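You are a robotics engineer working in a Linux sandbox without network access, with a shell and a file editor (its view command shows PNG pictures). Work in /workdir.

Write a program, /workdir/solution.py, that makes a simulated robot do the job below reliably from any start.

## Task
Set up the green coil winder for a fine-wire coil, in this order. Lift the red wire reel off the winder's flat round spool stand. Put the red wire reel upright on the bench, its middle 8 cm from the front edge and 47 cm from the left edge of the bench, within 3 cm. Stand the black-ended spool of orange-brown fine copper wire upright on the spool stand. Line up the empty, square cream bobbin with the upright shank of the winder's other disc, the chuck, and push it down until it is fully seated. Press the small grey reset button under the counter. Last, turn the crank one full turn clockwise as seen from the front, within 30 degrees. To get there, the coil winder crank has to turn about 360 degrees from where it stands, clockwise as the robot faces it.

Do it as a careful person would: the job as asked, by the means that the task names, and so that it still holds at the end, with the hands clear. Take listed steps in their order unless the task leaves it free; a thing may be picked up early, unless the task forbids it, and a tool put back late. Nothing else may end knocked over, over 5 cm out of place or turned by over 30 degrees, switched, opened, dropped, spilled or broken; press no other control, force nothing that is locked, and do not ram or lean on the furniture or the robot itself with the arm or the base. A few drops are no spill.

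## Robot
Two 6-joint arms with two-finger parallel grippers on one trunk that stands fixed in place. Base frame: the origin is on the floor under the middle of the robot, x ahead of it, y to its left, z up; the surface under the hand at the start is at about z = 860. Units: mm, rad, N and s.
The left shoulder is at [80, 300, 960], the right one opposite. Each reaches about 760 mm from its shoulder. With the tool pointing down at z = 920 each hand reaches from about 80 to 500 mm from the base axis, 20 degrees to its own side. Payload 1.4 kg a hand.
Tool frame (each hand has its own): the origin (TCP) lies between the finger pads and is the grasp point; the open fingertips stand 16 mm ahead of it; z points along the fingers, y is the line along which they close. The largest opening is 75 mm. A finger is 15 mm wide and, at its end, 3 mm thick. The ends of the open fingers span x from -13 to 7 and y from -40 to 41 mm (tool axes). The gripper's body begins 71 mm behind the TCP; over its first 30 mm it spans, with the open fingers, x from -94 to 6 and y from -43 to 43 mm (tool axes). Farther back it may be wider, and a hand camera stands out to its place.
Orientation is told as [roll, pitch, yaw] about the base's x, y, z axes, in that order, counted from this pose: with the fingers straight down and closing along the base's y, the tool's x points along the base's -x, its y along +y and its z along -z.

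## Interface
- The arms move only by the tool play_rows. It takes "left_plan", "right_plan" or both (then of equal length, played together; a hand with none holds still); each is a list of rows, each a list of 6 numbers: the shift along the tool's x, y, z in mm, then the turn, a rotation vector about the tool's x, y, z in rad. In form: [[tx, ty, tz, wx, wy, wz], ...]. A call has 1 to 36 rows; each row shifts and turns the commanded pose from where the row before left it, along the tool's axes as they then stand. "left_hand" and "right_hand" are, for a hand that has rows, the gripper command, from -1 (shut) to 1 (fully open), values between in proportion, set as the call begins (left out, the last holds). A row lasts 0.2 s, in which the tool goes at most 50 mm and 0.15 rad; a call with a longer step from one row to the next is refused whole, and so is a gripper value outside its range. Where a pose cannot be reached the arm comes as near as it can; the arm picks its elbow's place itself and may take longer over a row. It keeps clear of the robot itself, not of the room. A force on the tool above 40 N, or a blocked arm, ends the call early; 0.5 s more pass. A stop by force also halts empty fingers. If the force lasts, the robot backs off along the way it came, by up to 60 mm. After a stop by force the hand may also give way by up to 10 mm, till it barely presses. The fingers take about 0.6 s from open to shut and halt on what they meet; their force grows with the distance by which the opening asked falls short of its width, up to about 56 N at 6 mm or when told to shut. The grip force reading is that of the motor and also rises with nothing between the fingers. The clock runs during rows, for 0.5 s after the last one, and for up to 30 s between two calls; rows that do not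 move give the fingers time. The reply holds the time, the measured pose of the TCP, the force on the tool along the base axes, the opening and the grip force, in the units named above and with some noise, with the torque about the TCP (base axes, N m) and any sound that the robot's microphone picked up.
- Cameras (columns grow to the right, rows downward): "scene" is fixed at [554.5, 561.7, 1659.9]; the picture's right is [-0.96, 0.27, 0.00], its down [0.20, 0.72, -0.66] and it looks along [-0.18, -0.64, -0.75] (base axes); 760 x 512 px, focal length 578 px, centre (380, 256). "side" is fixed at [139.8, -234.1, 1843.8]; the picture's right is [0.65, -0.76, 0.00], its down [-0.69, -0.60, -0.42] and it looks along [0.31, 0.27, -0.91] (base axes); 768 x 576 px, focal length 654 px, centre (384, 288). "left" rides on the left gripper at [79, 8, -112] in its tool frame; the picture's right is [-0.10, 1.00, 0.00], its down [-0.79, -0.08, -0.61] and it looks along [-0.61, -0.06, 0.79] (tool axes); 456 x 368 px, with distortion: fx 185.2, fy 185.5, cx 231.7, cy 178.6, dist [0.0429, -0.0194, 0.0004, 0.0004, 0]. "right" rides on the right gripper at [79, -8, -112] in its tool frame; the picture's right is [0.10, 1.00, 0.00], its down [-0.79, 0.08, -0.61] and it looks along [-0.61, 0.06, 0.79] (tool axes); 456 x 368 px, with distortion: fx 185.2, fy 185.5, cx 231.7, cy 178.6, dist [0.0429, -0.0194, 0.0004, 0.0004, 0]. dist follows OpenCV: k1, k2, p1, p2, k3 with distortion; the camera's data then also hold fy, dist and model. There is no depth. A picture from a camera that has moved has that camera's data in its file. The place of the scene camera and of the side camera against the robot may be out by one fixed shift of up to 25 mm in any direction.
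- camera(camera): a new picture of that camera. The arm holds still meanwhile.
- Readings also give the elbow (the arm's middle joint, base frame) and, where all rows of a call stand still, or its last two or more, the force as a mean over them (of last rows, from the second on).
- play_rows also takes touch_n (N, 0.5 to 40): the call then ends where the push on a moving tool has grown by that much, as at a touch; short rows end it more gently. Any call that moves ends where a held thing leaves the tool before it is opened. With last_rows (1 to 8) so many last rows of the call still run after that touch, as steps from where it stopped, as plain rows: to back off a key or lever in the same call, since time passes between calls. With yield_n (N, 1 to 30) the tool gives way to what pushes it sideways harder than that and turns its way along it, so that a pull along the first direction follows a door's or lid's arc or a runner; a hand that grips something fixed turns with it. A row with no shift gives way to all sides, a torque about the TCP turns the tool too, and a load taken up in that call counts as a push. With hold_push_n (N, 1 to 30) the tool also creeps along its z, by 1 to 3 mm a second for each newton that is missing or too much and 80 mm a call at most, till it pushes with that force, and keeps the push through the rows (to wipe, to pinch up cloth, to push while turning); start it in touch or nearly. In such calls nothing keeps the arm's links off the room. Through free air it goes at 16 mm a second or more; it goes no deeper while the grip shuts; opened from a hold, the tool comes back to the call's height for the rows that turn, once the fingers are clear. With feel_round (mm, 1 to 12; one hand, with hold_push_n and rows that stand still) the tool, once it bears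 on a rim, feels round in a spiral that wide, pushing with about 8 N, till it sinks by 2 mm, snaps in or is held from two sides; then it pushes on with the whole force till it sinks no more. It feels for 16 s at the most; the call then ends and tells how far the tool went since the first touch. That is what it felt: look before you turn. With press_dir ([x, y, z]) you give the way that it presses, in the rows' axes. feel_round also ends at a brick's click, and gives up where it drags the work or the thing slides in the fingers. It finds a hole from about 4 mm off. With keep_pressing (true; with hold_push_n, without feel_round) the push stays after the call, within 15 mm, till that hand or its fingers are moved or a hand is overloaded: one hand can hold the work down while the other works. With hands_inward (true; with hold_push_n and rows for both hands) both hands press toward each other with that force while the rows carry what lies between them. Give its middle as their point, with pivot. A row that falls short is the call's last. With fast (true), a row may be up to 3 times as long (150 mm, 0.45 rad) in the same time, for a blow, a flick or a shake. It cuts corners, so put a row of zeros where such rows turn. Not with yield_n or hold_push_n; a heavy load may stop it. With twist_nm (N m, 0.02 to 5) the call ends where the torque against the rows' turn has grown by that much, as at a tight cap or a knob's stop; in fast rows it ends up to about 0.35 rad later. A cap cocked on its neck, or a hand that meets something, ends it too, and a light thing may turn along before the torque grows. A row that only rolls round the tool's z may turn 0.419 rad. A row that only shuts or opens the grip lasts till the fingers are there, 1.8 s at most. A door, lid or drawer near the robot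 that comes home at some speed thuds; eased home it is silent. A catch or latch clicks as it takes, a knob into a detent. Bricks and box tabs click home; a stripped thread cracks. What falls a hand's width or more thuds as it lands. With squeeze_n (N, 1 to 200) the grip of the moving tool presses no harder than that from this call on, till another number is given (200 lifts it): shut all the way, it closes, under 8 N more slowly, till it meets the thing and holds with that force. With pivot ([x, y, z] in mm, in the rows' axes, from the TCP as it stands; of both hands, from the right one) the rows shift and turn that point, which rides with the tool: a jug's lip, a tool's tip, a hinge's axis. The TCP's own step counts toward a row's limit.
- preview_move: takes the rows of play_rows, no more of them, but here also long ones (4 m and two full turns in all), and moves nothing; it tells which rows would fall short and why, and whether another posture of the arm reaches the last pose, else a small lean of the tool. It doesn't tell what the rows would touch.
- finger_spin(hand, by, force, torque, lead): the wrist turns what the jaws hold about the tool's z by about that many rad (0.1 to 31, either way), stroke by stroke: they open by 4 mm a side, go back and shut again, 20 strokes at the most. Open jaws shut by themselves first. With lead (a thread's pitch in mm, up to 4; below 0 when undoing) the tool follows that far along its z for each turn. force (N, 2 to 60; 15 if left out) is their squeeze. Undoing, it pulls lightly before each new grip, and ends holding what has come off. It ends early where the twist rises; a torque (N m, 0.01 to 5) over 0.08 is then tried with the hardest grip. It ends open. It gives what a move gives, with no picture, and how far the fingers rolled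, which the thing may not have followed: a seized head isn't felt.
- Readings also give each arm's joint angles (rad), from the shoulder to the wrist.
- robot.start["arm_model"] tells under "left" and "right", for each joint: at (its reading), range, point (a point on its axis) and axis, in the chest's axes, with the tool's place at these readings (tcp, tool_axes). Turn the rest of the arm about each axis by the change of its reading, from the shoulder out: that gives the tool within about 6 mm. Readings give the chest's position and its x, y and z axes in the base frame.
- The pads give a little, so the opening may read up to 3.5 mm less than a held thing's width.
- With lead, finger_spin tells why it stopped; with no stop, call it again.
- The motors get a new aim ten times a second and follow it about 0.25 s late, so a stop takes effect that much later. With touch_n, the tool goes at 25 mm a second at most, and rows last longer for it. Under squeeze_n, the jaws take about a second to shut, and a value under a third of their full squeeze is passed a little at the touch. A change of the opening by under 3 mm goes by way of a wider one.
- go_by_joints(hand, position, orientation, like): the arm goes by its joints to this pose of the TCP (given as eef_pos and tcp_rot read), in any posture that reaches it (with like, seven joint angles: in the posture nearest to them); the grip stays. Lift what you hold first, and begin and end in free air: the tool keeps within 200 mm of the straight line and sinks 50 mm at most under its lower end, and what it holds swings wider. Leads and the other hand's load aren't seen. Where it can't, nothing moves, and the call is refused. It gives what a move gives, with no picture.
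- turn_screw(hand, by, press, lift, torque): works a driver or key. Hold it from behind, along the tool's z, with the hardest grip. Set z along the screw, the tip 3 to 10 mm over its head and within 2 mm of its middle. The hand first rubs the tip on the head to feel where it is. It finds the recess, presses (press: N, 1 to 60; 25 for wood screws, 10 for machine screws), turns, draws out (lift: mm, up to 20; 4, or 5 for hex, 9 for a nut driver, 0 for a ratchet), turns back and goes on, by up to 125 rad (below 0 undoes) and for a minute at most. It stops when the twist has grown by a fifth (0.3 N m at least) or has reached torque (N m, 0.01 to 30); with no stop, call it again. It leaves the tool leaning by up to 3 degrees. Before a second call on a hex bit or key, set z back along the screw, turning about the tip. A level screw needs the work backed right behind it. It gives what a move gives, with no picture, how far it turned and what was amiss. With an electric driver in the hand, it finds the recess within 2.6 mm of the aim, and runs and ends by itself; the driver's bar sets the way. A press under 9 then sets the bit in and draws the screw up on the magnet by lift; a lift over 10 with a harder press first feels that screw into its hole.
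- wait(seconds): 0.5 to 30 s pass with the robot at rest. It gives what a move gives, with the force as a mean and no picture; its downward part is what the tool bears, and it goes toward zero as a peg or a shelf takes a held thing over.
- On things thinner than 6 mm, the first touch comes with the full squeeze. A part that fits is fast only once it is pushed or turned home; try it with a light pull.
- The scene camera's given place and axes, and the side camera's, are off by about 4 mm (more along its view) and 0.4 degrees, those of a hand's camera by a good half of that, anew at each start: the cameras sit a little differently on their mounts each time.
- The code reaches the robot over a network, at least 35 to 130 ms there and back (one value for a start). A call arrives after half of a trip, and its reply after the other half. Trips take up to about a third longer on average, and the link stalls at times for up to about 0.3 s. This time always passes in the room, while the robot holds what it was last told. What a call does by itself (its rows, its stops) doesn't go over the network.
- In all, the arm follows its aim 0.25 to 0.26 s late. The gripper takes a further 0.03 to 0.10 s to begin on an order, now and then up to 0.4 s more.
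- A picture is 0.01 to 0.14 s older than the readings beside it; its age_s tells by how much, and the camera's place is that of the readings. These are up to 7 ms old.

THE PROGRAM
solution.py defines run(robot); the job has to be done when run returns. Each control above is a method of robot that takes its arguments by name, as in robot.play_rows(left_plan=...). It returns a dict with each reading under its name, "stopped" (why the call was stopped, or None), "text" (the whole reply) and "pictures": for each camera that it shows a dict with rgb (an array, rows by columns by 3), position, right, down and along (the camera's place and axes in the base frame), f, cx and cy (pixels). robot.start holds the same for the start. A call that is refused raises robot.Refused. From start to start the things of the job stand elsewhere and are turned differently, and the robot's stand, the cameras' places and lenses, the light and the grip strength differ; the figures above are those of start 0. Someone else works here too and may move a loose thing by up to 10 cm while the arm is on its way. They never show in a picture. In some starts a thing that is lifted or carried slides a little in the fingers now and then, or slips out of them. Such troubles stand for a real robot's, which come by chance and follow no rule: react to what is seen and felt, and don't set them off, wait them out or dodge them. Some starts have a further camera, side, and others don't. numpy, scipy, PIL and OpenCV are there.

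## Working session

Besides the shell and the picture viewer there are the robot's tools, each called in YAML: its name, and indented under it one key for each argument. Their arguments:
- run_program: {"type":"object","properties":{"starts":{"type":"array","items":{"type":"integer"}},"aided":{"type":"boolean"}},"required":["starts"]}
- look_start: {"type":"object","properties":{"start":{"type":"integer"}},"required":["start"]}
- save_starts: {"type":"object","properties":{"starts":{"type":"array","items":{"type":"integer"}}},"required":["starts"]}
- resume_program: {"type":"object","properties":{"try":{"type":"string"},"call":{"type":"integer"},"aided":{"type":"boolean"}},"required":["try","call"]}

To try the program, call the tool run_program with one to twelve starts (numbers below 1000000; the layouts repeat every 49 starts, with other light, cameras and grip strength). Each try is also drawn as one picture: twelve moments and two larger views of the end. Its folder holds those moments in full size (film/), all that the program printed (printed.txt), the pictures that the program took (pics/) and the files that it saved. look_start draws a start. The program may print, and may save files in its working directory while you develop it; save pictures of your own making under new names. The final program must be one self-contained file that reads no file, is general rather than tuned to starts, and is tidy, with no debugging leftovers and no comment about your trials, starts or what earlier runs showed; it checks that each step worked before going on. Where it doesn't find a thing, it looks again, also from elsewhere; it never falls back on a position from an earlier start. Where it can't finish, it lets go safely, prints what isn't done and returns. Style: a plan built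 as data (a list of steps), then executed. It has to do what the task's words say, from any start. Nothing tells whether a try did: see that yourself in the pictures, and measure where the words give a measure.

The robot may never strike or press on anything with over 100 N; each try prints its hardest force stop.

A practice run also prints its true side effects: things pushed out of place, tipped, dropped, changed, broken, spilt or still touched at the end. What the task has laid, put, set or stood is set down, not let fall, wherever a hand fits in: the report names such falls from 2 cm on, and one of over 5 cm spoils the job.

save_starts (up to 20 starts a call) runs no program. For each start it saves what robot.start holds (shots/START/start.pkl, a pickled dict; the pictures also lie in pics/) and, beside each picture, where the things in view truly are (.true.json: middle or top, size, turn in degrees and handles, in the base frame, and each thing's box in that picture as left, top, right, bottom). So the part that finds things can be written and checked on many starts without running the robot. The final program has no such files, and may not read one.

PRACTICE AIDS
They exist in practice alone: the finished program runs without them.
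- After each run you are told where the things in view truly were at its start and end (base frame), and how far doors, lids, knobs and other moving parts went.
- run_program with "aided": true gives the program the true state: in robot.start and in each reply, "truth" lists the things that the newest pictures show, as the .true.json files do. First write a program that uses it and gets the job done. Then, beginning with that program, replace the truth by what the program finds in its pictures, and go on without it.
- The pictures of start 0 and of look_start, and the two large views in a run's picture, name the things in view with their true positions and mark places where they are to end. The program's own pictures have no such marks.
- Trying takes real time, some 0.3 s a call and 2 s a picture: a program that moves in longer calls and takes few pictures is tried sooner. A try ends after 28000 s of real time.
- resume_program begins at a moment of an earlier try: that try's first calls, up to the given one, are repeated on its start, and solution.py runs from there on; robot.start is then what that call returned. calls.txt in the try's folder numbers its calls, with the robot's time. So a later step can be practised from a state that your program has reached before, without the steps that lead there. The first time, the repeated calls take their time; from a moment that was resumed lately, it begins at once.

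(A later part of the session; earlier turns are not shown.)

```bash
cd /workdir && cat src/d_finding.py src/e_linkage.py src/f_arm.py
```

```text
# ---------------------------------------------------------------- finding things

def level_grid(low, high, step, level):
    x, y = np.meshgrid(np.arange(low[0], high[0], step), np.arange(low[1], high[1], step), indexing="ij")
    return np.stack([x, y, np.full_like(x, level)], -1).astype(float)


def patches(view, paint, size, grid, count):
    """The points of a level grid at which the clearest patches of a paint and size are seen."""
    step = grid[1, 0, 0] - grid[0, 0, 0]
    marked = sample(view.shows(paint), view.project(grid))
    blob = cv2.GaussianBlur(marked, (0, 0), size / step / 4) - cv2.GaussianBlur(marked, (0, 0), size / step / 1.5)
    peaks = (blob > 0.03) & (blob == cv2.dilate(blob, np.ones((int(size / step / 2) | 1,) * 2)))
    return grid[peaks][np.argsort(-blob[peaks])[:count]]


def find_winder(view, level):
    """The winder's pose in the view's own frame, tried on the largest green patches within reach."""
    middle, fits = WINDER.parts[0].mid, [Fit(Pose())]
    mask = cv2.morphologyEx((view.shows("green") > 0.7).astype(np.uint8), cv2.MORPH_OPEN, np.ones((5, 5)))
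    outlines = cv2.findContours(mask, cv2.RETR_EXTERNAL, cv2.CHAIN_APPROX_SIMPLE)[0]
    for outline in sorted(outlines, key=cv2.contourArea, reverse=True)[:3]:
        m = cv2.moments(cv2.convexHull(outline))
        spot = view.on_level([m["m10"] / m["m00"], m["m01"] / m["m00"]], level + middle[2])[0]
        if np.linalg.norm(spot[:2]) < 1200:
            fits.append(locate(view, WINDER, Pose(spot - middle), spread((25, 25, 15), (0.4, 0.4, 4))))
    return max(fits, key=lambda f: f.merit)


def likeness(view, thing, found, others=()):
    """How well the picture shows the thing at a fitted pose, in outline and in paint; about 0.5 when clearly."""
    span = np.linspace(-0.8, 0.8, 36) * thing.width
    pixels = view.project(found.pose.p + (np.stack(np.meshgrid(span, span), -1).reshape(-1, 2) @ view.pose.R.T[:2]))
    pixels = pixels[sample(view.free, pixels) > 0.99]
    if len(pixels) < 200:
        return 0.0
    rays = view.rays(pixels)
    far, part = thing.shape.hit(found.pose.inv(view.pose.p), rays @ found.pose.R)
    painted = np.array([p.paint == thing.paint for p in thing.shape.parts] + [False])[part]
    for other, place in others:
        painted &= other.hit(place.inv(view.pose.p), rays @ place.R)[0] > far
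    if min(painted.sum(), (part < 0).sum(), (part > 0).sum()) < 30:
        return 0.0
    shown = sample(view.shows(thing.paint), pixels)
    contrast = max(shown[painted].mean() - shown[part < 0].mean(), 0)
    if thing.paint != "cream":
        contrast *= 1 - np.median(sample(view.shows("cream"), pixels[part > 0]))
    return found.support * np.sqrt(contrast)


def resemblance(view, thing, place, slack, others):
    """How much the view shows the thing near a pose, and its pose there."""
    found = locate(view, thing.shape, place, slack, others=others)
    return likeness(view, thing, found, others), found.pose


def recognise(view, thing, point, fallen, others):
    """How much the view shows the thing resting near a point, and its pose. One that has fallen may lean or lie."""
    yaws, spin = ((0, 45), 20) if thing.square else ((0,), 0.1)
    rests = [(1.0, thing.on(point, yaw), spread((14, 14, 2), (1.5, 1.5, spin))) for yaw in yaws]
    if fallen:
        rests += [(0.92, thing.on(point + 6 * UP, yaw), spread((14, 14, 5), (15, 15, spin))) for yaw in yaws]
        rests += [(0.92, thing.on(point, yaw, True), spread((14, 14, 3), (4, 4, 15))) for yaw in range(0, 180, 30)]
    found = [(odds, *resemblance(view, thing, place, slack, others)) for odds, place, slack in rests]
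    return max(found, key=lambda one: one[0] * one[1])[1:]


def search(view, thing, level, low, high, fallen, others):
    """The poses in which the thing seems to rest on a level."""
    rise = thing.height * (0.8 if thing.square else 0.3)
    points = patches(view, thing.paint, thing.width, level_grid(low, high, 4, level + rise), 3) - rise * UP
    return [place for score, place in (recognise(view, thing, point, fallen, others) for point in points) if score > 0.3]


def label_vote(view, thing, place, others):
    """1 if the view shows the label to be on the end that the pose has as its top, -1 if on the other, else 0."""
    facing = unit(view.pose.p - place.p) @ place.R[:, 2]
    ring = [(r * np.cos(a), r * np.sin(a), np.sign(facing) * thing.height / 2) for r in (13, 17, 21) for a in spaced(np.pi, 0.1)]
    if thing.square or abs(facing) < 0.35 or not in_sight(view, place(ring), others).all():
        return 0
    dark, bright = np.percentile(sample(view.soft, view.project(place(ring))).mean(1) + 20, [40, 92])
    return np.sign(facing) * (int(bright > 1.3 * dark) - int(bright < 1.15 * dark))


def colour_changes(view, axis, offsets, span):
    """How much the colour changes across lines on the bench's plane, piece by piece, and how well each piece shows."""
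    grid = np.zeros((len(offsets), len(span), 3))
    grid[..., axis], grid[..., 1 - axis] = offsets[:, None], span
    pixels = view.project(grid)
    seen = (sample(view.free, pixels) > 0.99) & (HOUSING.hit(view.pose.p, unit(grid - view.pose.p))[1] < 0)
    colour = np.log(sample(view.soft, pixels) + 10)
    colour += 2 * (colour - colour.mean(2, keepdims=True))
    change = np.linalg.norm(cv2.filter2D(colour, -1, np.sign(np.arange(-8.0, 9))[:, None] / 8), axis=2)
    area = np.abs(np.linalg.det(np.stack(np.gradient(pixels, axis=(0, 1)), -1)))
    return cv2.dilate(change, np.ones((5, 1))), cv2.erode(seen.astype(np.uint8), np.ones((17, 1))) * np.minimum(area, 6)


def bench_edge(views, axis, offsets, span):
    """The first line on the way out where the colour changes along most of its length; None if it shows too poorly."""
    change, weight = map(np.hstack, zip(*(colour_changes(view, axis, offsets, span) for view in views)))
    order = np.argsort(change, axis=1)
    change, weight = np.take_along_axis(change, order, 1), np.take_along_axis(weight, order, 1).cumsum(1)
    low = change[np.arange(len(change)), (weight >= weight[:, -1:] / 4).argmax(1)]
    first = np.argmax(low > 0.2)
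    if low[first] <= 0.2 or weight[first, -1] < 80:
        return None
    return np.average(offsets[first:first + 16], weights=low[first:first + 16] ** 4)


def turned_to(views, shape, placed, angles, period, others):
    """The angle, from these on, at which a part that turns fits clearly best; None if there is none."""
    axis = unit(placed(0).gap(placed(1))[3:])

    def fitted(angle, reaches):
        found = fit(views, shape, placed(angle), spread(1.0, 0.2 + 6 * np.abs(axis)), reaches, others=others)
        return angle + np.degrees(placed(angle).gap(found.pose)[3:] @ axis), found.merit

    ends, merits = np.transpose([fitted(angle, (5, 3, 2)) for angle in angles])
    best = ends[merits.argmax()]
    rival = merits[np.abs(wrapped(ends - best, period)) > 15].max(initial=0)
    return fitted(best, (2, 1.5, 1.5))[0] if merits.max() > max(3.1, 1.25 * rival) else None


# ---------------------------------------------------------------- the arms

class Linkage:
    """One arm's geometry: a turn about the vertical, three parallel hinges, a swivel and a roll."""

    def __init__(self, start, hand):
        model, used = start["arm_model"][hand], [0, 1, 3, 4, 5, 6]
        chest = Pose(start["chest position"], np.transpose(start["chest axes"]))
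        tool = chest @ Pose(model["tcp"], nearest_rotation(np.transpose(model["tool_axes"])))
        points, axes = chest(model["point"])[used], (np.array(model["axis"]) @ chest.R.T)[used]
        wrist = points[5] + axes[5] * dot(points[4] - points[5], axes[5])
        self.wrist = tool.inv(wrist)
        self.foot = np.r_[points[0, :2], points[1, 2]]
        self.lengths = np.linalg.norm(np.diff([self.foot, *points[1:4], wrist], axis=0), axis=1)
        angles, _, own_axes, _ = self.posture(tool)
        ends = (np.array(model["range"])[used].T - np.array(model["at"])[used]) * np.sign(dot(axes, own_axes))
        self.low, self.high = angles + ends.min(0), angles + ends.max(0)

    def posture(self, tool):
        """Joint angles, points on the axes, the axes, and the reach to spare, for any number of tool poses."""
        offset, upper, fore, link = self.lengths
        wrist, fingers = tool.p + tool.R @ self.wrist, tool.R[..., 2]
        out = unit((wrist - self.foot) * [1, 1, 0])
        side = np.cross(UP, out)
        swivel = unit(np.cross(fingers, side))
        last = np.cross(side, swivel)
        shoulder, hinge = self.foot + offset * out, wrist - link * last
        span = np.linalg.norm(hinge - shoulder, axis=-1)
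        rise = np.arctan2((hinge - shoulder)[..., 2], dot(hinge - shoulder, out))
        first = rise + np.arccos(np.clip((span ** 2 + upper ** 2 - fore ** 2) / (2 * span * upper), -1, 1))
        second = rise - np.arccos(np.clip((span ** 2 + fore ** 2 - upper ** 2) / (2 * span * fore), -1, 1))
        elbow = shoulder + upper * (np.cos(first)[..., None] * out + np.sin(first)[..., None] * UP)
        angles = np.stack([np.arctan2(out[..., 1], out[..., 0]), -first, first - second,
                           second - np.arctan2(last[..., 2], dot(last, out)),
                           np.arcsin(np.clip(dot(fingers, side), -1, 1)),
                           np.arctan2(dot(swivel, tool.R[..., 1]), -dot(swivel, tool.R[..., 0]))], -1)
        points = np.stack([self.foot + 0 * out, shoulder, elbow, hinge, wrist, wrist], -2)
        axes = np.stack([UP + 0 * out, side, side, side, swivel, fingers], -2)
        return angles, points, axes, upper + fore - span

    def room(self, tool):
        """How far the poses are from the arm's limits, in mm of reach or half degrees of a joint."""
        angles, _, _, spare = self.posture(tool)
        return np.minimum(spare, 2 * np.degrees(np.minimum(angles - self.low, self.high - angles).min(-1)))

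    def state(self, tool):
        """The joint angles, the Jacobian and the torques of the arm's own weight (N m)."""
        angles, points, axes, _ = self.posture(tool)
        middles = (points[..., 1:, :] + np.concatenate([points[..., 2:, :], tool.p[..., None, :]], -2)) / 2
        weights = np.triu(np.tile([13, 10, 4, 3.5, 6.5], (6, 1)), -1) / 1000
        torques = dot(np.cross(UP, weights @ middles - weights.sum(1)[:, None] * points), axes)
        jacobian = np.concatenate([np.cross(axes, tool.p[..., None, :] - points), axes], -1).swapaxes(-1, -2)
        return angles, jacobian, torques


class Calibration:
    """A Kalman filter for the gap between the pose that an arm reads and the one that it has.

    Its state holds joint offsets, sag under weight, a shift of the base, a shift and turn of the
    tool, and a local rest that fades as the joints move on.
    """

    SIZES = np.r_[np.radians([1.5, 2.5, 3, 3, 2.5, 3.5]), np.radians([0.01, 0.1, 0.3, 0.4, 1.0, 0.1]),
                  [12] * 3, [3] * 3, np.radians([0.4] * 3), [1.3] * 3, np.radians([0.3] * 3)]
    LOCAL = np.arange(len(SIZES)) >= 21

    def __init__(self, link, reading):
        self.link, self.angles = link, link.state(reading)[0]
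        self.mean, self.covariance = np.zeros(len(self.SIZES)), np.eye(len(self.SIZES))
        self.learn(reading, np.linalg.inv(spread(14, 4)), np.zeros(6))

    def terms(self, reading):
        """How each part of the state moves the tool, and how much of each is left at this reading."""
        angles, jacobian, torques = self.link.state(reading)
        outer = np.broadcast_to(np.eye(6), jacobian.shape)
        own = np.zeros(jacobian.shape)
        own[..., :3, :3] = own[..., 3:, 3:] = reading.R
        effect = np.concatenate([jacobian, jacobian * torques[..., None, :], outer[..., :3], own, outer], -1)
        left = np.exp(-np.linalg.norm(angles - self.angles, axis=-1) / 1.2 - 0.03)
        return effect * self.SIZES, np.where(self.LOCAL, left[..., None], 1.0)

    def gap(self, reading):
        effect, left = self.terms(reading)
        return times(effect, left * self.mean)

    def doubt(self, reading):
        """The covariance of that gap."""
        effect, left = self.terms(reading)
        return effect @ (self.covariance * np.outer(left, left) + np.diag(1 - left ** 2)) @ effect.T

    def learn(self, reading, information, pull):
        """Take in a measurement of the gap's error, in information form."""
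        effect, left = self.terms(reading)
        prior = self.covariance * np.outer(left, left) + np.diag(1 - left ** 2)
        self.covariance = np.linalg.inv(np.linalg.inv(prior) + effect.T @ information @ effect)
        self.mean = left * self.mean + self.covariance @ effect.T @ pull
        self.angles = self.link.state(reading)[0]


def length(move):
    """The size of a shift and turn, as far as it moves the hand's parts."""
    return np.maximum(np.linalg.norm(move[..., :3], axis=-1), 250 * np.linalg.norm(move[..., 3:], axis=-1))


class Arm:
    """An arm with its hand and camera, moved by the pose that its fingers truly have."""

    FRICTION = np.radians([0.18, 0.14, 0.52, 0.44, 0.3, 0.26])
    FRICTION_PER_LOAD = np.radians([0, 0.063, 0, 0, 0, 0])
    STIFFNESS = np.array([80, 80, 80, 40, 10, 10]) * 1000.0

    def __init__(self, robot, hand):
        self.robot, self.hand = robot, hand
        self.link = Linkage(robot.start, hand)
        self.take(robot.start)
        self.rest()
        self.calibration = Calibration(self.link, self.reading)
        self.mount = self.reading.inv @ View(robot.start["pictures"][hand]).pose
        self.base, self.fingers, self.finger_fits = Pose(), Pose(), []
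        self.held = self.grip = self.span = None
        self.clicks = 0

    def take(self, reply):
        turned = Rotation.from_euler("xyz", reply[f"{self.hand}_tcp_rot"]).as_matrix()
        self.reading = Pose(reply[f"{self.hand}_eef_pos"], turned @ DOWN)
        self.width = reply[f"{self.hand}_width"]

    def rest(self):
        """Note that the arm is commanded to just where it is."""
        self.command, self.lead, self.trim, self.push = self.reading, np.zeros(6), np.zeros(6), np.zeros(3)

    @property
    def pose(self):
        return self.base @ self.reading.nudged(self.calibration.gap(self.reading)) @ self.fingers

    def reading_for(self, pose):
        wanted = reading = self.base.inv @ pose @ self.fingers.inv
        for _ in range(2):
            reading = wanted.nudged(-self.calibration.gap(reading))
        return reading

    def room(self, pose):
        wanted = self.base.inv @ pose @ self.fingers.inv
        return self.link.room(wanted.nudged(-self.calibration.gap(wanted)))

    def doubt(self, pose):
        """How far the fingers may be from a pose that they are sent to (mm)."""
        return np.sqrt(np.trace(self.calibration.doubt(self.reading_for(pose))[:3, :3]))

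    def play(self, commands, steps, **options):
        """Send the arm through these commanded poses, by at most so many mm a row to each."""
        rows, last = [], self.command
        for command, step in zip(commands, steps):
            move = last.gap(command)
            count = int(length(move) / min(step, 36)) + 1
            for _ in range(count):
                rows.append((move.reshape(2, 3) @ last.R / count).ravel().tolist())
                last = last.nudged(move / count)
        for first in range(0, len(rows), 36):
            try:
                reply = self.robot.play_rows(**{f"{self.hand}_plan": rows[first:first + 36]}, **options)
            except self.robot.Refused as refusal:
                raise Trouble(f"a move of the {self.hand} arm was refused: {refusal}")
            self.take(reply)
            self.clicks += str(reply.get("heard")).count("click")
            for row in rows[first:first + 36]:
                self.command = self.command @ Pose(row[:3], turn(row[3:]))
            if reply["stopped"] or "out of reach" in reply["text"]:
                self.regain()
                raise Trouble(f"the {self.hand} arm was stopped: {reply['stopped'] or 'out of reach'}")

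    def regain(self):
        """Rows count from the commanded pose, which a stop leaves unknown: command one close by anew."""
        self.rest()
        for back in (3, 10, 25):
            pose = self.reading.moved(back * unit(self.link.foot - self.reading.p))
            with contextlib.suppress(self.robot.Refused):
                self.take(self.robot.go_by_joints(hand=self.hand, position=pose.p.tolist(),
                                                  orientation=Rotation.from_matrix(pose.R @ DOWN).as_euler("xyz").tolist()))
                self.command = pose
                return

    def command_for(self, reading):
        """The soft joints need a command that leads by their friction and by the push. It never stretches the arm fully."""
        jacobian = self.link.state(reading)[1]
        command = reading.nudged(self.trim + jacobian @ (self.lead + self.push @ jacobian[:3] / self.STIFFNESS))
        return command.moved(max(3 - self.link.posture(command)[3], 0) * unit(self.link.foot - command.p))

    def follow(self, path, push=None):
        """Move along an array of poses, while the hand's push (N) changes to the one given."""
        aims = self.reading_for(path)
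        if self.link.room(aims).min() < min(self.link.room(self.reading), 0) - 2:
            raise Trouble(f"the {self.hand} arm does not reach that far")
        aims = Pose(np.r_[[self.reading.p], aims.p], np.r_[[self.reading.R], aims.R])
        angles, _, torques = self.link.state(aims)
        frictions = self.FRICTION + self.FRICTION_PER_LOAD * np.abs(torques)
        steps = length(aims[:-1].gap(aims[1:]))
        pushes = np.linspace(self.push, self.push if push is None else push, len(angles))
        commands = []
        for k in range(1, len(angles)):
            self.lead = np.clip(self.lead + 6 * (angles[k] - angles[k - 1]), -frictions[k], frictions[k])
            self.push, self.trim = pushes[k], self.trim * np.exp(-steps[k - 1] / 100)
            commands.append(self.command_for(aims[k]))
        self.play(commands + commands[-1:], [*(1.2 * steps + 4), 4])

    def slide(self, goal, step=10, start=None, push=None):
        """Move in a straight line, by so many mm a row."""
        start = start or self.pose
        move = start.gap(goal)
        count = int(length(move) / step) + 1
        self.follow(start.nudged(np.linspace(0, 1, count + 1)[1:, None] * move), push)

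    def bear(self, push):
        """Change the hand's push without moving it."""
        self.slide(self.pose, push=push)

    def near(self, goal, within):
        miss = self.pose.gap(goal)
        return max(np.linalg.norm(miss[:3]), 90 * np.linalg.norm(miss[3:])) < within

    def settle(self, goal, within=2.5):
        """In free air, take out what is left of the way to a pose."""
        for share in (0.0, 0.6, 0.6):
            if not self.near(goal, within):
                self.trim = self.trim + share * self.pose.gap(goal)
                self.slide(goal, 4)

    def weigh(self, goal):
        """Take the sag below a pose for load, and bear it."""
        rise = self.link.state(self.reading)[1][2]
        self.slide(goal, start=goal, push=self.push + UP * (goal.p - self.pose.p)[2] / (rise ** 2 / self.STIFFNESS).sum())

    def open_to(self, width, **options):
        self.play([self.command], [1], **{f"{self.hand}_hand": 2 * min(width, 75) / 75 - 1}, **options)

    def shut(self, force):
        """Shut the fingers. What turns between them as they close may seem to leave them, so they try twice."""
        try:
            self.open_to(0, squeeze_n=force)
        except Trouble:
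            self.open_to(0, squeeze_n=force)

    def look(self, others=()):
        """A view from the hand's camera. Where it shows the winder, the arm learns where it is."""
        view = View(self.robot.camera(camera=self.hand)["pictures"][self.hand])
        self.reading, view.pose = view.pose @ self.mount.inv, self.mount
        if self.width > 73.5 and len(self.finger_fits) < 5:
            self.finger_fits.append(locate(view, OPEN_FINGERS, Pose(), spread(2.5, 0.2), self.mount.p))
            best = sorted(self.finger_fits, key=lambda f: -f.support)[:3]
            self.fingers = Pose(np.median([f.pose.p for f in best], axis=0))
        view.hide_gripper(self.fingers, self.width)
        view.pose = self.pose @ self.fingers.inv @ self.mount
        if self.held:
            others = [*others, (self.held.shape, self.pose @ self.grip)]
        outer = np.kron(np.eye(2), self.base.R)
        slack = outer @ self.calibration.doubt(self.reading) @ outer.T * 2 + spread(1, 0.2)
        tool = self.pose @ self.fingers.inv
        found = locate(view, WINDER, Pose(), slack, tool.p, others)
        view.aligned = found.support > 0.3 and found.count > 50
        if view.aligned:
            pull = (found.information + np.linalg.inv(slack)) @ tool.gap(found.pose.inv @ tool)
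            blunt = outer.T @ np.linalg.inv(5 * np.eye(6) + found.information @ spread(0.3, 0.05))
            self.calibration.learn(self.reading, blunt @ found.information @ outer, blunt @ pull)
            view.pose = self.pose @ self.fingers.inv @ self.mount
        return view
```

```bash
cd /workdir && cat src/g_room.py
```

```text
# ---------------------------------------------------------------- keeping clear

ANYWHERE = Shape(Block((-300, -900, 0), (900, 900, 52)), Block((-81, -190, 0), (81, 70, 175)))
OTHER_HAND = Shape(Block((-140, -62, -280), (100, 62, 16)))


def hand_balls(width):
    """Balls (x, y, z, radius) that cover the gripper and its camera, in the tool's frame."""
    body = [(x, y, -86, 20) for x in (-76, -44, -12) for y in (-26, 0, 26)]
    body += [(-44, 0, z, 36) for z in (-125, -165, -205, -245)] + [(-102, 0, -172, 38)]
    body += [(x, 0, -124, 9) for x in (10, 35, 60)] + [(86, y, -124, 15) for y in (-8, 8)]
    slices = ((13, -8, 5, 2), (5, -15, 5, 3), (-4, -21, 6, 4), (-14, -27, 8, 4),
              (-26, -36, 13, 3), (-40, -42, 19, 3), (-58, -42, 24, 2))
    fingers = [(x, side * thick / 2, z, thick / 2) for z, top, thick, count in slices for side in (-1, 1)
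               for x in np.linspace(7 - thick / 2, top + thick / 2, count)]
    sides = np.r_[np.zeros(len(body)), np.sign(np.array(fingers)[:, 1])]
    return np.r_[body, fingers] + np.multiply.outer(width, np.outer(sides, [0, 0.5, 0, 0]))


def thing_balls(thing, pose):
    angles = np.arange(12) * np.pi / 6 + np.pi / 4
    rim = np.c_[np.cos(angles), np.sin(angles)]
    rim *= (thing.width / 2 - 3) / (np.abs(rim).max(1, keepdims=True) if thing.square else 1)
    points = [(x, y, z) for x, y in np.r_[rim, [(0, 0)]] for z in (3 - thing.height / 2, thing.height / 2 - 3)]
    return np.c_[pose(points), np.full(len(points), 3)]


class Room:
    """What stands where, in the winder's frame."""

    def __init__(self, arms):
        self.arms, self.places = arms, {}
        self.front = self.left = None
        self.crank, self.misses = 0.0, []

    def holder(self, thing):
        return next((arm for arm in self.arms if arm.held is thing), None)

    def things(self):
        """The pose of each thing that is known to stand somewhere or to be in a hand."""
        return {**self.places, **{arm.held: arm.pose @ arm.grip for arm in self.arms if arm.held}}

    def seen(self, *but):
        """The shapes, beside the winder, that may hide something in a picture."""
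        brim = [] if self.front is None else [(Shape(Block((0, -900, -45), (3, 900, 1))), Pose((self.front, 0, 0)))]
        return brim + [(thing.shape, place) for thing, place in self.things().items() if thing not in but]

    def solids(self, arm, but=()):
        """What an arm must keep clear of. While a thing is missing, that is wherever it may stand."""
        front = -300 if self.front is None else self.front
        bench = Shape(Block((front, -900, -900), (900, 900, 0)), Block((-900, -900, -900), (900, 900, -45)),
                      Block((front, -900, 0), (900, -350, 65)), Block((260, -900, 0), (900, 900, 90)))
        solids = [(bench, Pose()), (HOUSING, Pose()), (CRANK, crank_at(self.crank))]
        solids += [(ANYWHERE, Pose())] * (len(self.things()) < len(THINGS))
        solids = [solid for solid in solids if solid[0] not in but]
        solids += [(thing.shape, place) for thing, place in self.places.items() if thing not in but]
        return solids + [(OTHER_HAND, other.pose) for other in self.arms if other is not arm and other not in but]

    def clearance(self, balls, poses, solids):
        centres = poses(balls[..., :3])
        flat = centres.reshape(-1, 3)
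        gaps = np.min([shape.distance(place.inv(flat)) for shape, place in solids], axis=0)
        return (gaps.reshape(centres.shape[:-1]) - balls[..., 3]).min(-1)

    def strain(self, arm, poses, width, but=()):
        """How awkward the poses are: 0 with room to spare, infinite where the arm can't go."""
        room = arm.room(poses)
        clear, reached = np.zeros(room.shape), room > 2
        balls = hand_balls(np.broadcast_to(width, room.shape)[reached])
        clear[reached] = self.clearance(balls, poses[reached], self.solids(arm, (*but, *self.arms)))
        cost = (np.maximum(30 - room, 0) / 12) ** 2 + (np.maximum(12 - room, 0) / 3) ** 2 + (np.maximum(14 - clear, 0) / 6) ** 2
        return np.where(clear > 2.5, cost, np.inf)

    def easiest(self, ways, dislike, width, but=()):
        """Of several ways, each an array of poses, the easiest one and the arm for it."""
        costs = np.array([self.strain(arm, ways, width, but).max(1) + dislike for arm in self.arms])
        if not np.isfinite(costs.min()):
            raise Trouble("no hand can get there")
        arm, way = np.unravel_index(costs.argmin(), costs.shape)
        return self.arms[arm], way

    def route(self, arm, goal):
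        """A smooth path, a pose for each row, that stays in reach and clear of all things, with any load over the bench."""
        balls, solids = hand_balls(max(arm.width, 40)), self.solids(arm)
        if arm.held:
            balls = np.r_[balls, thing_balls(arm.held, arm.grip)]
        first, move = arm.pose, arm.pose.gap(goal)

        def curves(bends, count):
            t = np.linspace(0, 1, count)[:, None]
            basis = np.hstack([4 * t * (1 - t) ** 3, 6 * t ** 2 * (1 - t) ** 2, 4 * t ** 3 * (1 - t)])
            return first.nudged(t * move + basis @ bends)

        def judge(bends, count=24):
            paths = curves(bends, count)
            room, clear = arm.room(paths), self.clearance(balls, paths, solids)
            short = np.maximum(25 - clear, 0) ** 2 + 0.5 * np.maximum(20 - room, 0) ** 2
            short += 30 * np.maximum(8 - clear, 0) ** 2 + 30 * np.maximum(4 - room, 0) ** 2
            if arm.held:
                short += np.maximum(self.front + 55 - (paths @ arm.grip).p[..., 0], 0) ** 2
            steps = length(paths[:, :-1].gap(paths[:, 1:]))
            cost = (steps * (1 + 0.02 * (short[:, 1:] + short[:, :-1]))).sum(1)
            return cost, clear.min(1) > min(6, clear[0, 0] - 1, clear[0, -1] - 1), room.min(1) > min(0, room[0, 0] - 1)

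        dice, scale = np.random.default_rng(0), np.array([60, 60, 60, 0, 0.05 if arm.held else 0.25, 0.25])
        bends = np.array([np.outer([1, 1, 1], [x, 0, z, 0, 0, 0]) for x in (0, -80, -160) for z in range(0, 250, 40)])
        for size in (1, 1, 0.7, 0.7, 0.5, 0.3, 0.2, 0.1):
            best = bends[np.argsort(judge(bends)[0])[:4]]
            bends = np.r_[best, (best + size * scale * dice.normal(size=(9, 4, 3, 6))).reshape(-1, 3, 6)]
        _, clear, reached = judge(best[:1], 60)
        if not (clear[0] and reached[0]):
            raise Trouble(f"the {arm.hand} hand has no clear way")
        path = curves(best[0], 400)
        gone = np.r_[0, np.cumsum(length(path[:-1].gap(path[1:])))]
        t = np.linspace(0, 1, int(gone[-1] / 22) + 3)[1:]
        return path[np.minimum(np.searchsorted(gone, gone[-1] * (t + t * t * (3 - 2 * t)) / 2), 399)]


def on_handle(angle, bank):
    """Tool poses that pinch the crank's handle, with the hand rolled about the axle by a bank."""
    hand = aimed((crank_at(angle) @ Pose(CRANK_HANDLE)).p, 0, 65, bank)
    return hand.moved(4 * hand.R[..., 2])


def choose_stroke(room, arm, end):
    """The longest easy stroke toward an angle of the crank: its angles, and the hand's bank for each."""
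    bank, span = np.array([(bank, span) for bank in range(-45, 31, 15) for span in range(15, 46 - bank, 15)]).T
    span = np.clip(end - room.crank, -span, span)
    gone = span[:, None] * np.linspace(0, 1, 19)
    angles, banks = room.crank + gone, (np.sign(span) * bank)[:, None] + gone
    costs = room.strain(arm, on_handle(angles, banks), 42, [CRANK]).max(1) - np.abs(span) / 8 + np.abs(banks).max(1) / 30
    if not np.isfinite(costs.min()):
        raise Trouble(f"the {arm.hand} hand cannot turn the crank from there")
    return angles[costs.argmin()], banks[costs.argmin()]


@dataclass(eq=False)
class Spot:
    """A pose for a thing to rest in, how near to it the thing must end, and how hard it is pushed down."""

    pose: Pose
    within: float = 15.0
    push: float = 1.0

    @property
    def rise(self):
        """How far above the spot the thing comes and goes."""
        return 40.0 if np.linalg.norm(self.pose.p[:2] - CHUCK[:2]) < 35 else 32.0

    def holds(self, place):
        miss, alike = place.p - self.pose.p, dot(place.R[:, 2], self.pose.R[:, 2])
        return np.linalg.norm(miss[:2]) < self.within and abs(miss[2]) < 5 and alike > np.cos(np.radians(7))


@dataclass(eq=False)
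class Grip:
    """A thing's pose in the fingers, its width between them, and the dislike for that; or arrays of these."""

    pose: Pose
    span: np.ndarray
    dislike: np.ndarray

    def __getitem__(self, index):
        return Grip(self.pose[index], self.span[index], self.dislike[index])


@dataclass
class Leg:
    """One way to carry a thing: the arm, its grip, how wide it opens, and how the thing is turned at either end."""

    cost: float
    arm: Arm
    grip: Grip
    width: float
    take: np.ndarray
    leave: np.ndarray
    goal: Spot

    def grasp(self, place):
        return Pose(place.p, self.take) @ self.grip.pose.inv


def standoff(grasp, share=1.0):
    return grasp.moved(share * (15 * UP - 60 * grasp.R[..., 2]))


def is_upright(pose):
    return bool(pose.R[2, 2] > 0.7)


def usual_grips(thing, toppled):
    """Grips across the top flange, or by the wall of the bobbin's hole for a tight corner; more for what has toppled."""
    top, tilts = thing.height / 2 - thing.depth, np.r_[30:60:5, 60:70:2.5, 70:91:5]
    grips = [(0, 0, top + high, tilt, 0, thing.width, (high / 5) ** 2) for high in (0, 4, 8) for tilt in tilts]
    if thing.square:
        grips += [(-7.3, side, 30.5, tilt, 0, 16, 14) for side in (-17, 17) for tilt in tilts if 45 <= tilt <= 70]
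    if toppled:
        grips += [(0, 0, top + 4, tilt, 0, thing.width, 1) for tilt in (-60, -45, -30, 0, 15, 100)]
        grips += [(0, 0, -top - 4, tilt, 180, thing.width, 1) for tilt in (-60, -45, -30, 30, 45, 60, 75, 90)]
        grips += [(-8 * np.sin(angle), -8 * np.cos(angle), 0, np.degrees(angle), 90, thing.height, 3)
                  for angle in np.radians([0, 45])]
    x, y, z, tilt, bank, span, dislike = np.array(grips).T
    return Grip(aimed(np.c_[x, y, z], 0, tilt, bank).inv, span, dislike + np.minimum(((tilt - 50) / 25) ** 2, 3))


def leaning_grips(arm):
    """A held thing may be set down leaning a little, or a little short, as if it sat differently in the fingers."""
    roll, pitch, short = np.array(list(itertools.product((-3, 0, 3), (-4, -2, 0, 2, 4), (0, 3.5)))).T
    shifted = Pose(np.outer(short, -UP), turn(np.radians(np.c_[roll, pitch, 0 * roll])))
    return Grip(arm.grip @ shifted, arm.span + 0 * roll, (roll / 2) ** 2 + (pitch / 2) ** 2 + 2 * short)


def best_grasps(room, arm, thing, grips, spot, skews):
    """For each grip, the least strain of a grasp at the spot, with the thing's turn and the fingers' opening for it."""
    spins = np.add.outer(np.arange(0, 360, 90), skews) if thing.square else np.arange(0, 360, 7.5)
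    turns, skews = spot.pose.R @ standing((0, 0, 0), spins.ravel()).R, np.resize(skews, spins.size)
    grasps, span = Pose(spot.pose.p, turns) @ grips.pose[:, None].inv, grips.span[:, None] + 0 * skews
    width = np.minimum(span * (np.cos(np.radians(skews)) + np.abs(np.sin(np.radians(skews)))) + 15, 75)
    facing = np.arctan2(*(spot.pose.p - arm.base(arm.link.foot))[1::-1]) / 2
    fingers = grasps.R[..., 2] @ turn(facing * UP)
    cost = (np.arctan2(fingers[..., 1], fingers[..., 0] + 0.2) / 0.65) ** 2 + (skews * thing.width / span / 13) ** 2
    for miss in room.misses:
        cost += 6 * np.exp(-((grasps.gap(miss) / [5, 5, 5, 0.25, 0.25, 0.25]) ** 2).sum(-1))
    cost[(fingers[..., 0] < -0.3) | (fingers[..., 2] > 0.2)] = np.inf
    for poses, opening, weight in ((grasps, width, 0.3), (grasps, span, 0.3), (standoff(grasps, 0.4), width, 0.5),
                                   (standoff(grasps), width, 0.5), (grasps.moved(UP * spot.rise), span, 1.0)):
        left = np.isfinite(cost)
        cost[left] += weight * room.strain(arm, poses[left], opening[left], [thing])
    rows, best = np.arange(len(cost)), cost.argmin(1)
    return cost[rows, best], turns[best], width[rows, best]


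def rests(room, thing, toppled):
    """Free spots along the front of the bench, where a thing may be set down to be gripped anew."""
    points = [(room.front + 55, y, 0) for y in np.arange(-300, room.left - 45, 30)]
    poses = [thing.on(point, yaw) for point in points for yaw in ((0, -20, 20) if thing.square else (0,))]
    if toppled:
        poses += [thing.on(point, yaw, lying=True) for point in points[::2] for yaw in range(0, 360, 60)]
    solids = room.solids(None, [thing, *room.arms])[1:]
    return [Spot(pose) for pose in poses if room.clearance(thing_balls(thing, Pose()), pose, solids) > 15]


def choose_leg(room, thing, goal):
    """The first leg of the easiest way to the goal: straight there, or by rests on the bench."""
    holder, source = room.holder(thing), Spot(room.things()[thing])
    toppled = not is_upright(source.pose)
    usual, present = usual_grips(thing, toppled), holder and leaning_grips(holder)

    @functools.cache
    def grasps(arm, grips, spot):
        skews = np.arange(-24, 25, 8) if spot is source and thing.square else np.zeros(1)
        return best_grasps(room, arm, thing, grips, spot, skews)

    def leg_by(arm, grips, start, end):
        (taking, take, width), (leaving, leave, _) = grasps(arm, grips, start), grasps(arm, grips, end)
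        costs = (0 if grips is present else taking) + leaving + grips.dislike * (1.0 if end is goal else 0.4)
        k = costs.argmin()
        return Leg(costs[k], arm, grips[k], width[k], take[k], leave[k], end)

    def easiest(start, end):
        if holder and start is source:
            return leg_by(holder, present, start, end)
        return min((leg_by(arm, usual, start, end) for arm in room.arms), key=lambda leg: leg.cost)

    to_go = {goal: 0.0}
    if easiest(source, goal).cost > 8:
        spots = rests(room, thing, toppled)
        for _ in range(1 + toppled):
            to_go |= {spot: 8 + min(easiest(spot, end).cost + rest for end, rest in to_go.items()) for spot in spots}
    leg = min((easiest(source, end) for end in to_go), key=lambda leg: leg.cost + to_go[leg.goal])
    if not np.isfinite(leg.cost + to_go[leg.goal]):
        raise Trouble(f"no hand can carry the {thing.name} to its place")
    return leg
```

```bash
cd /workdir && cat src/h_hands.py src/i_plan.py
```

```text
# ---------------------------------------------------------------- looking and handling

class Cell:
    """The robot at the bench: what it knows of the things, and how it handles them."""

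    SURE, LIKELY = 0.5, 0.2
    LOOKOUTS = [(-230, 150, 170), (-230, -80, 170), (-90, 170, 190), (-130, -260, 190), (-40, -60, 260)]

    def __init__(self, robot):
        self.robot = robot
        self.arms = [Arm(robot, hand) for hand in ("left", "right")]
        self.room = Room(self.arms)
        self.level = np.mean([arm.reading.p[2] for arm in self.arms]) - 25
        self.fixed, self.goals = {}, {}
        self.blanks, self.fallen = {thing: [] for thing in THINGS}, set()
        self.crank_end = None

    # ---- moving about

    def home(self, arm):
        side = np.sign(arm.link.foot[1])
        return arm.base @ aimed(arm.link.foot + (210, 40 * side, 100), -30 * side, 45)

    def at_home(self, arm):
        return apart(arm.pose, self.home(arm)) < 40

    def go_home(self, but=None):
        for arm in self.arms:
            if arm is not but and not self.at_home(arm):
                arm.follow(self.room.route(arm, self.home(arm)))

    def travel(self, arm, goal):
        """Go to a pose by a clear way; while the arm is unsure of itself, it looks on the way."""
        self.go_home(but=arm)
        path = self.room.route(arm, goal)
        if arm.doubt(goal) > 5 and len(path.p) > 8:
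            arm.follow(path[:int(0.65 * len(path.p))])
            self.check_hold(arm) if arm.held else arm.look(self.room.seen())
            path = self.room.route(arm, goal)
        arm.follow(path)

    def back_off(self, arm):
        """Draw the hand away from where it is, as far as there is reach for it."""
        away = UP * 40 if arm.held else standoff(arm.pose).p - arm.pose.p
        for share in (1.0, 0.5):
            if arm.room(arm.pose.moved(share * away)) > 3:
                return arm.slide(arm.pose.moved(share * away), 6, push=UP * (arm.held.weight if arm.held else 0))

    # ---- finding

    def picture(self, name):
        view = View(self.robot.camera(camera=name)["pictures"][name])
        view.pose = self.fixed.get(name, view.pose)
        return view

    def views(self):
        """Views of the bench: with the hands out of the way, then from further places."""
        self.go_home()
        yield from map(self.picture, self.fixed)
        yield from (view for arm in self.looks() if (view := arm.look(self.room.seen())).aligned)

    def looks(self):
        """Each arm as it stands, then one at each lookout."""
        yield from self.arms
        for point in self.LOOKOUTS:
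            heading, tilt = np.array(list(itertools.product((-30, 0, 30), (30, 45, 60, 75)))).T
            poses = aimed(np.array(point, float), heading, tilt)
            try:
                arm, k = self.room.easiest(poses[:, None], tilt / 20 + np.abs(heading) / 30, 75)
                self.travel(arm, poses[k])
            except Trouble:
                continue
            yield arm

    def evidence(self):
        """A growing list of views, from when the hands have given two."""
        seen = []
        for view in self.views():
            seen.append(view)
            if len(seen) >= len(self.fixed) + 2:
                yield seen

    def seek(self, things, views):
        """The likeliest place of each thing. Each view may propose places, and all the views vote on them."""
        room, seen = self.room, []
        areas = [(STAND[2], (-100, -210), (100, 90)), (0, (room.front - 20, -500), (420, room.left + 20))]
        tallies = {thing: {room.places[thing]: self.LIKELY} if thing in room.places else {} for thing in things}

        def unsure():
            return [(thing, tally) for thing, tally in tallies.items() if max(tally.values(), default=0) < self.SURE]

        for view in views:
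            seen.append(view)
            for thing, tally in unsure():
                others, slack = [(WINDER, Pose()), *room.seen(thing)], spread((5, 5, 3), (3, 3, 6))

                def votes(place, voters):
                    return sum(max(resemblance(voter, thing, place, slack, others)[0] - 0.2, 0) for voter in voters)

                for place in tally:
                    tally[place] += votes(place, [view])
                for place in itertools.chain(*(search(view, thing, *area, thing in self.fallen, others) for area in areas)):
                    if all(apart(place, known) > 12 or thing.askew(place, known) > 12 for known in tally):
                        tally[place] = votes(place, seen) - 0.3 * sum(apart(place, b) < 15 for b in self.blanks[thing])
            if not unsure():
                break
        best = {thing: max(tally, key=tally.get) for thing, tally in tallies.items() if tally}
        return {thing: self.by_label(thing, place, seen) for thing, place in best.items() if tallies[thing][place] > self.LIKELY}

    def by_label(self, thing, place, views):
        """The pose with the labelled end as its top: what has fallen may have turned over."""
        others = [(WINDER, Pose()), *self.room.seen(thing)]
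        over = thing in self.fallen and sum(label_vote(view, thing, place, others) for view in views) < 0
        return place @ Pose(R=turn([np.pi * over, 0, 0]))

    def find(self, views=()):
        """Look for the things whose places are not known."""
        missing = [thing for thing in THINGS if thing not in self.room.places and not self.room.holder(thing)]
        if missing:
            self.room.places.update(self.seek(missing, itertools.chain(views, self.views())))
        for thing in missing:
            if thing not in self.room.places:
                raise Trouble(f"the {thing.name} is not to be seen")

    def track(self, view, thing, place, *slacks):
        """The thing's pose near where it is expected; None if the view shows it gone. A wider slack must fit better."""
        others = [(WINDER, Pose()), *self.room.seen(thing)]
        fits = [locate(view, thing.shape, place, slack, place.p + UP * thing.height / 5, others) for slack in slacks]
        found = fits[np.argmax([f.merit * 0.9 ** k for k, f in enumerate(fits)])]
        if found.support > 0.42 and found.count > 35 and (thing.square or likeness(view, thing, found, others) > 0.25):
            return found.pose
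        hidden = len(visible_edges(view, thing.shape, place, others)[0]) < 80
        return place if hidden else None

    def lose(self, thing):
        """Give up the place noted for a thing, and trust it less when it is seen there again."""
        self.blanks[thing].append(self.room.places.pop(thing))
        self.fallen.add(thing)

    def spot(self, arm, thing):
        """Look at a resting thing from the hand; tell whether it is still as it was noted."""
        noted = self.room.places[thing]
        slacks = spread((6, 6, 3), (2, 2, 6)), spread((10, 10, 5), 12)
        place = self.track(arm.look(self.room.seen()), thing, noted, *slacks[:1 + (thing in self.fallen)])
        if place is None:
            self.lose(thing)
            return False
        self.room.places[thing] = place
        return apart(place, noted) < 12 and thing.askew(place, noted) < 10

    # ---- carrying

    def check_grip(self, arm):
        if arm.held and abs(arm.width - arm.span) > 8:
            thing, arm.held = arm.held, None
            self.fallen.add(thing)
            raise Trouble(f"the {thing.name} is not between the fingers")

    def check_hold(self, arm):
        """Feel and look for the thing in the hand, and note how it sits."""
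        self.check_grip(arm)
        view = arm.look(self.room.seen(arm.held))
        slack = spread((3, 1, 3), (1, 4, 1), arm.pose.R)
        place = self.track(view, arm.held, arm.pose @ arm.grip, slack, 9 * slack)
        if place is None:
            raise Trouble(f"the {arm.held.name} does not show in the fingers")
        arm.grip = arm.pose.inv @ place

    def approach(self, thing, goal):
        """Bring an open hand before the thing, choosing anew whenever the thing is found elsewhere."""
        for _ in range(5):
            self.find()
            try:
                leg = choose_leg(self.room, thing, goal)
            except Trouble:
                self.lose(thing)
                raise
            leg.arm.open_to(leg.width)
            self.travel(leg.arm, standoff(leg.grasp(self.room.places[thing])))
            if self.spot(leg.arm, thing):
                return leg
        raise Trouble(f"the {thing.name} is not where it seems to be")

    def pick(self, thing, leg):
        """Grip the thing and lift it. A grasp that fails is noted, so that the next one differs."""
        arm, places = leg.arm, self.room.places
        grasp = leg.grasp(places[thing])
        self.room.misses.append(grasp)
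        arm.slide(standoff(grasp, 0.5))
        arm.settle(standoff(grasp, 0.5))
        arm.slide(grasp, 8)
        if not self.spot(arm, thing):
            raise Trouble(f"the {thing.name} moved as the hand came")
        arm.settle(leg.grasp(places[thing]))
        arm.shut(60)
        gripped, place = arm.pose, places.pop(thing)
        arm.held, arm.span, arm.grip = thing, leg.grip.span, gripped.inv @ Pose(place.p, leg.take)
        self.check_grip(arm)
        self.room.misses.pop()
        lifted = gripped.moved(UP * Spot(place).rise)
        arm.bear(UP * thing.weight)
        arm.slide(lifted, 6, gripped)
        self.check_grip(arm)
        arm.weigh(lifted)
        self.check_hold(arm)

    def put(self, thing, leg):
        """Set the held thing down and let go; if it slides in the fingers on the way, keep it for another plan."""
        arm, goal, planned = leg.arm, leg.goal, leg.arm.grip

        def above(rise):
            return Pose(goal.pose.p + UP * rise, leg.leave) @ leg.grip.pose.inv @ planned @ arm.grip.inv

        self.travel(arm, above(goal.rise))
        for _ in range(4):
            self.check_hold(arm)
            if apart(arm.grip, planned) > 7 or thing.askew(arm.grip, planned) > 6:
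                return
            if arm.near(above(goal.rise), 3):
                break
            arm.settle(above(goal.rise))
        if not arm.near(above(goal.rise), 7):
            raise Trouble(f"the {thing.name} does not come over its place")
        arm.slide(above(0), 4)
        arm.slide(above(0), start=above(0), push=-UP * goal.push)
        self.check_hold(arm)
        if not goal.holds(arm.pose @ arm.grip):
            raise Trouble(f"the {thing.name} does not go down into its place")
        arm.bear(0 * UP)
        self.room.places[thing], arm.held = arm.pose @ arm.grip, None
        arm.open_to(arm.span + 15)
        self.back_off(arm)
        self.spot(arm, thing)

    def carry(self, thing, goal):
        """Bring a thing to its spot, and see from close by that it stands there."""
        self.goals[thing], places = goal, self.room.places
        for _ in range(6):
            if holder := self.room.holder(thing):
                self.check_hold(holder)
            else:
                leg = self.approach(thing, goal)
                if goal.holds(places[thing]):
                    return
                self.pick(thing, leg)
            self.put(thing, choose_leg(self.room, thing, goal))
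            if thing in places and goal.holds(places[thing]):
                return
        raise Trouble(f"the {thing.name} does not stay in its place")

    # ---- the steps

    def survey(self):
        """Raise the hands, find the winder, and from then on reckon all places from it."""
        for arm in self.arms:
            if not self.at_home(arm):
                arm.slide(arm.pose.moved(UP * 100), 20)
                arm.slide(self.home(arm), 30)
        if not self.fixed:
            views = {name: self.picture(name) for name in ("scene", "side") if name in self.robot.start["pictures"]}
            fits = {name: find_winder(view, self.level) for name, view in views.items()}
            self.fixed = {name: f.pose.inv @ views[name].pose for name, f in fits.items() if f.support > 0.48}
            if not self.fixed:
                raise Trouble("the coil winder is not to be seen")
            best = max(fits.values(), key=lambda f: f.support)
            for arm in self.arms:
                arm.base = standing(best.pose.p, best.pose.yaw).inv
        for seen in self.evidence():
            front = bench_edge(seen, 0, np.arange(-110.0, -420, -1), np.arange(-450.0, 150, 6))
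            left = front and bench_edge(seen, 1, np.arange(110.0, 520), np.arange(front + 40, 350, 6))
            if left:
                self.room.front, self.room.left = front, left
                return self.find(seen)
        raise Trouble("an edge of the bench is not to be seen")

    def put_on_bench(self, thing, from_front, from_left):
        self.carry(thing, Spot(thing.on((self.room.front + from_front, self.room.left - from_left, 0)), within=18))

    def put_on_stand(self, thing):
        self.carry(thing, Spot(thing.on(STAND), within=12))

    def chuck_turn(self):
        """How the chuck's square nest is turned."""
        others = [(WINDER, Pose()), *self.room.seen()]
        for seen in self.evidence():
            angle = turned_to(seen, CHUCK_BARS, lambda yaw: standing((0, 0, 0), yaw), np.arange(-42, 45, 7.0), 90, others)
            if angle is not None:
                return angle
        raise Trouble("the chuck's nest is not to be seen")

    def seat_on_chuck(self, thing):
        self.carry(thing, self.goals.get(thing) or Spot(thing.on(CHUCK, self.chuck_turn()), within=10, push=6))

    def press_reset(self):
        """Press the button with the shut fingertips till it clicks."""
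        heading, tilt = np.array(list(itertools.product((-20, -10, 0, 10, 20), (52, 58, 64)))).T
        ways = aimed(BUTTON + [[-70, 0, 4], [-30, 0, 4], [-14, 0, 4]], heading[:, None], tilt[:, None])
        arm, k = self.room.easiest(ways, (heading / 15) ** 2 + ((tilt - 58) / 10) ** 2, 0, [HOUSING])
        far, close, pressed = ways[k]
        arm.open_to(0, squeeze_n=20)
        self.travel(arm, far)
        arm.look()
        arm.slide(close, 6)
        arm.look()
        arm.settle(close, 2)
        before = arm.clicks
        arm.slide(pressed, 4)
        for force in (3.5, 8.0):
            arm.slide(pressed, start=pressed, push=np.array([force, 0, 0]))
            if arm.clicks > before:
                break
        clicked = arm.clicks > before
        arm.slide(far, 8, push=0 * UP)
        if not clicked:
            raise Trouble("the reset button did not click")

    def see_crank(self, arm, span):
        """Look for the crank within so many degrees of where it was noted; tell whether it shows."""
        room = self.room
        angles = room.crank + np.arange(-span, span, 10)
        angle = turned_to([arm.look(room.seen())], CRANK, crank_at, angles, 360, room.seen())
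        room.crank = room.crank if angle is None else angle
        return angle is not None

    def face_crank(self, arm):
        """Bring the hand before the crank's handle, and see for sure where that stands."""
        for share in (1.0, 0.6, 1.4, 1.0):
            noted = self.room.crank
            self.travel(arm, standoff(on_handle(noted, 0), share))
            if self.see_crank(arm, 180) and abs(self.room.crank - noted) < 10:
                return
        raise Trouble("the crank is not to be seen")

    def stroke(self, arm, end):
        """Pinch the handle, roll the hand along with it, and let go."""
        room, girth = self.room, 2 * CRANK.parts[0].radius
        angles, banks = choose_stroke(room, arm, end)
        ready = on_handle(angles[0], banks[0])
        if apart(arm.pose, ready) > 15:
            self.travel(arm, standoff(ready, 0.6))
            arm.look(room.seen())
            arm.slide(ready, 6)
        else:
            arm.slide(ready, 20)
        self.see_crank(arm, 10)
        arm.settle(on_handle(room.crank, banks[0]), 3)
        arm.shut(40)
        if abs(arm.width - girth) > 5:
            raise Trouble("the fingers missed the crank's handle")
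        try:
            arm.follow(on_handle(np.linspace(room.crank, angles[-1], len(banks)), banks)[1:])
        finally:
            _, y, z = arm.pose((0, 0, -4)) - CRANK_AXLE
            room.crank += wrapped(np.degrees(np.arctan2(y, -z)) - room.crank, 360)
        if abs(arm.width - girth) > 5:
            raise Trouble("the crank's handle left the fingers")
        arm.open_to(42)

    def turn_crank(self, by):
        """Turn the crank in strokes, as the handle is fixed and would roll out of a still hand."""
        room, poses = self.room, on_handle(*np.mgrid[0:360:15, -45:46:15].reshape(2, -1))
        arm = min(self.arms, key=lambda arm: np.minimum(room.strain(arm, poses, 42, [CRANK]), 10).sum())
        arm.open_to(42)
        self.face_crank(arm)
        self.crank_end = room.crank + by if self.crank_end is None else self.crank_end
        for _ in range(24):
            if abs(room.crank - self.crank_end) < 8:
                self.back_off(arm)
                self.face_crank(arm)
                if abs(room.crank - self.crank_end) < 12:
                    return
            self.stroke(arm, self.crank_end)
        raise Trouble("the crank does not follow the hand")

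    def finish(self):
        """Take the hands clear, and bring back what has been moved from its place."""
        found = self.seek(THINGS, self.views())
        for thing, goal in self.goals.items():
            stands = thing in found and is_upright(found[thing]) and apart(found[thing], goal.pose) < goal.within + 10
            if self.room.holder(thing) or not stands:
                self.room.places.pop(thing, None)
                self.carry(thing, goal)
        self.go_home()

    # ---- after trouble

    def recover(self):
        """Free the hands from whatever went wrong; one that still has its thing keeps it."""
        for arm in self.arms:
            with contextlib.suppress(Trouble):
                self.check_grip(arm)
            if self.fixed and not self.at_home(arm):
                with contextlib.suppress(Trouble):
                    if not arm.held:
                        arm.bear(0 * UP)
                        arm.open_to(arm.width + 20)
                    self.back_off(arm)

    def give_up(self):
        """Set down what is held, and take the hands clear."""
        for arm in self.arms:
            with contextlib.suppress(Trouble):
                if arm.held:
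                    self.put(arm.held, choose_leg(self.room, arm.held, Spot(arm.held.on((self.room.front + 55, 0, 0)))))
        with contextlib.suppress(Trouble):
            if self.fixed:
                self.go_home()


# ---------------------------------------------------------------- the plan

@dataclass
class Step:
    """A part of the job. Its action checks its own work, and may be begun anew after any trouble."""

    what: str
    action: Callable
    arguments: tuple = ()
    tries: int = 10


PLAN = [
    Step("find the winder, the edges of the bench and the things", Cell.survey, tries=3),
    Step("put the red wire reel on the bench", Cell.put_on_bench, (REEL, 80, 470)),
    Step("stand the fine wire spool on the spool stand", Cell.put_on_stand, (SPOOL,)),
    Step("seat the bobbin on the chuck", Cell.seat_on_chuck, (BOBBIN,)),
    Step("press the reset button", Cell.press_reset, tries=4),
    Step("turn the crank one full turn clockwise", Cell.turn_crank, (360,)),
    Step("take the hands clear and see that all still holds", Cell.finish, tries=3),
]


def carry_out(cell, step):
    for _ in range(step.tries):
        try:
            step.action(cell, *step.arguments)
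            return True
        except Trouble as trouble:
            print(f"Trouble: {trouble}.")
            cell.recover()
    return False


def run(robot):
    cell = Cell(robot)
    for index, step in enumerate(PLAN):
        if not carry_out(cell, step):
            cell.give_up()
            print("Not done: " + "; ".join(left.what for left in PLAN[index:]) + ".")
            return
    print("The winder is set up.")
```

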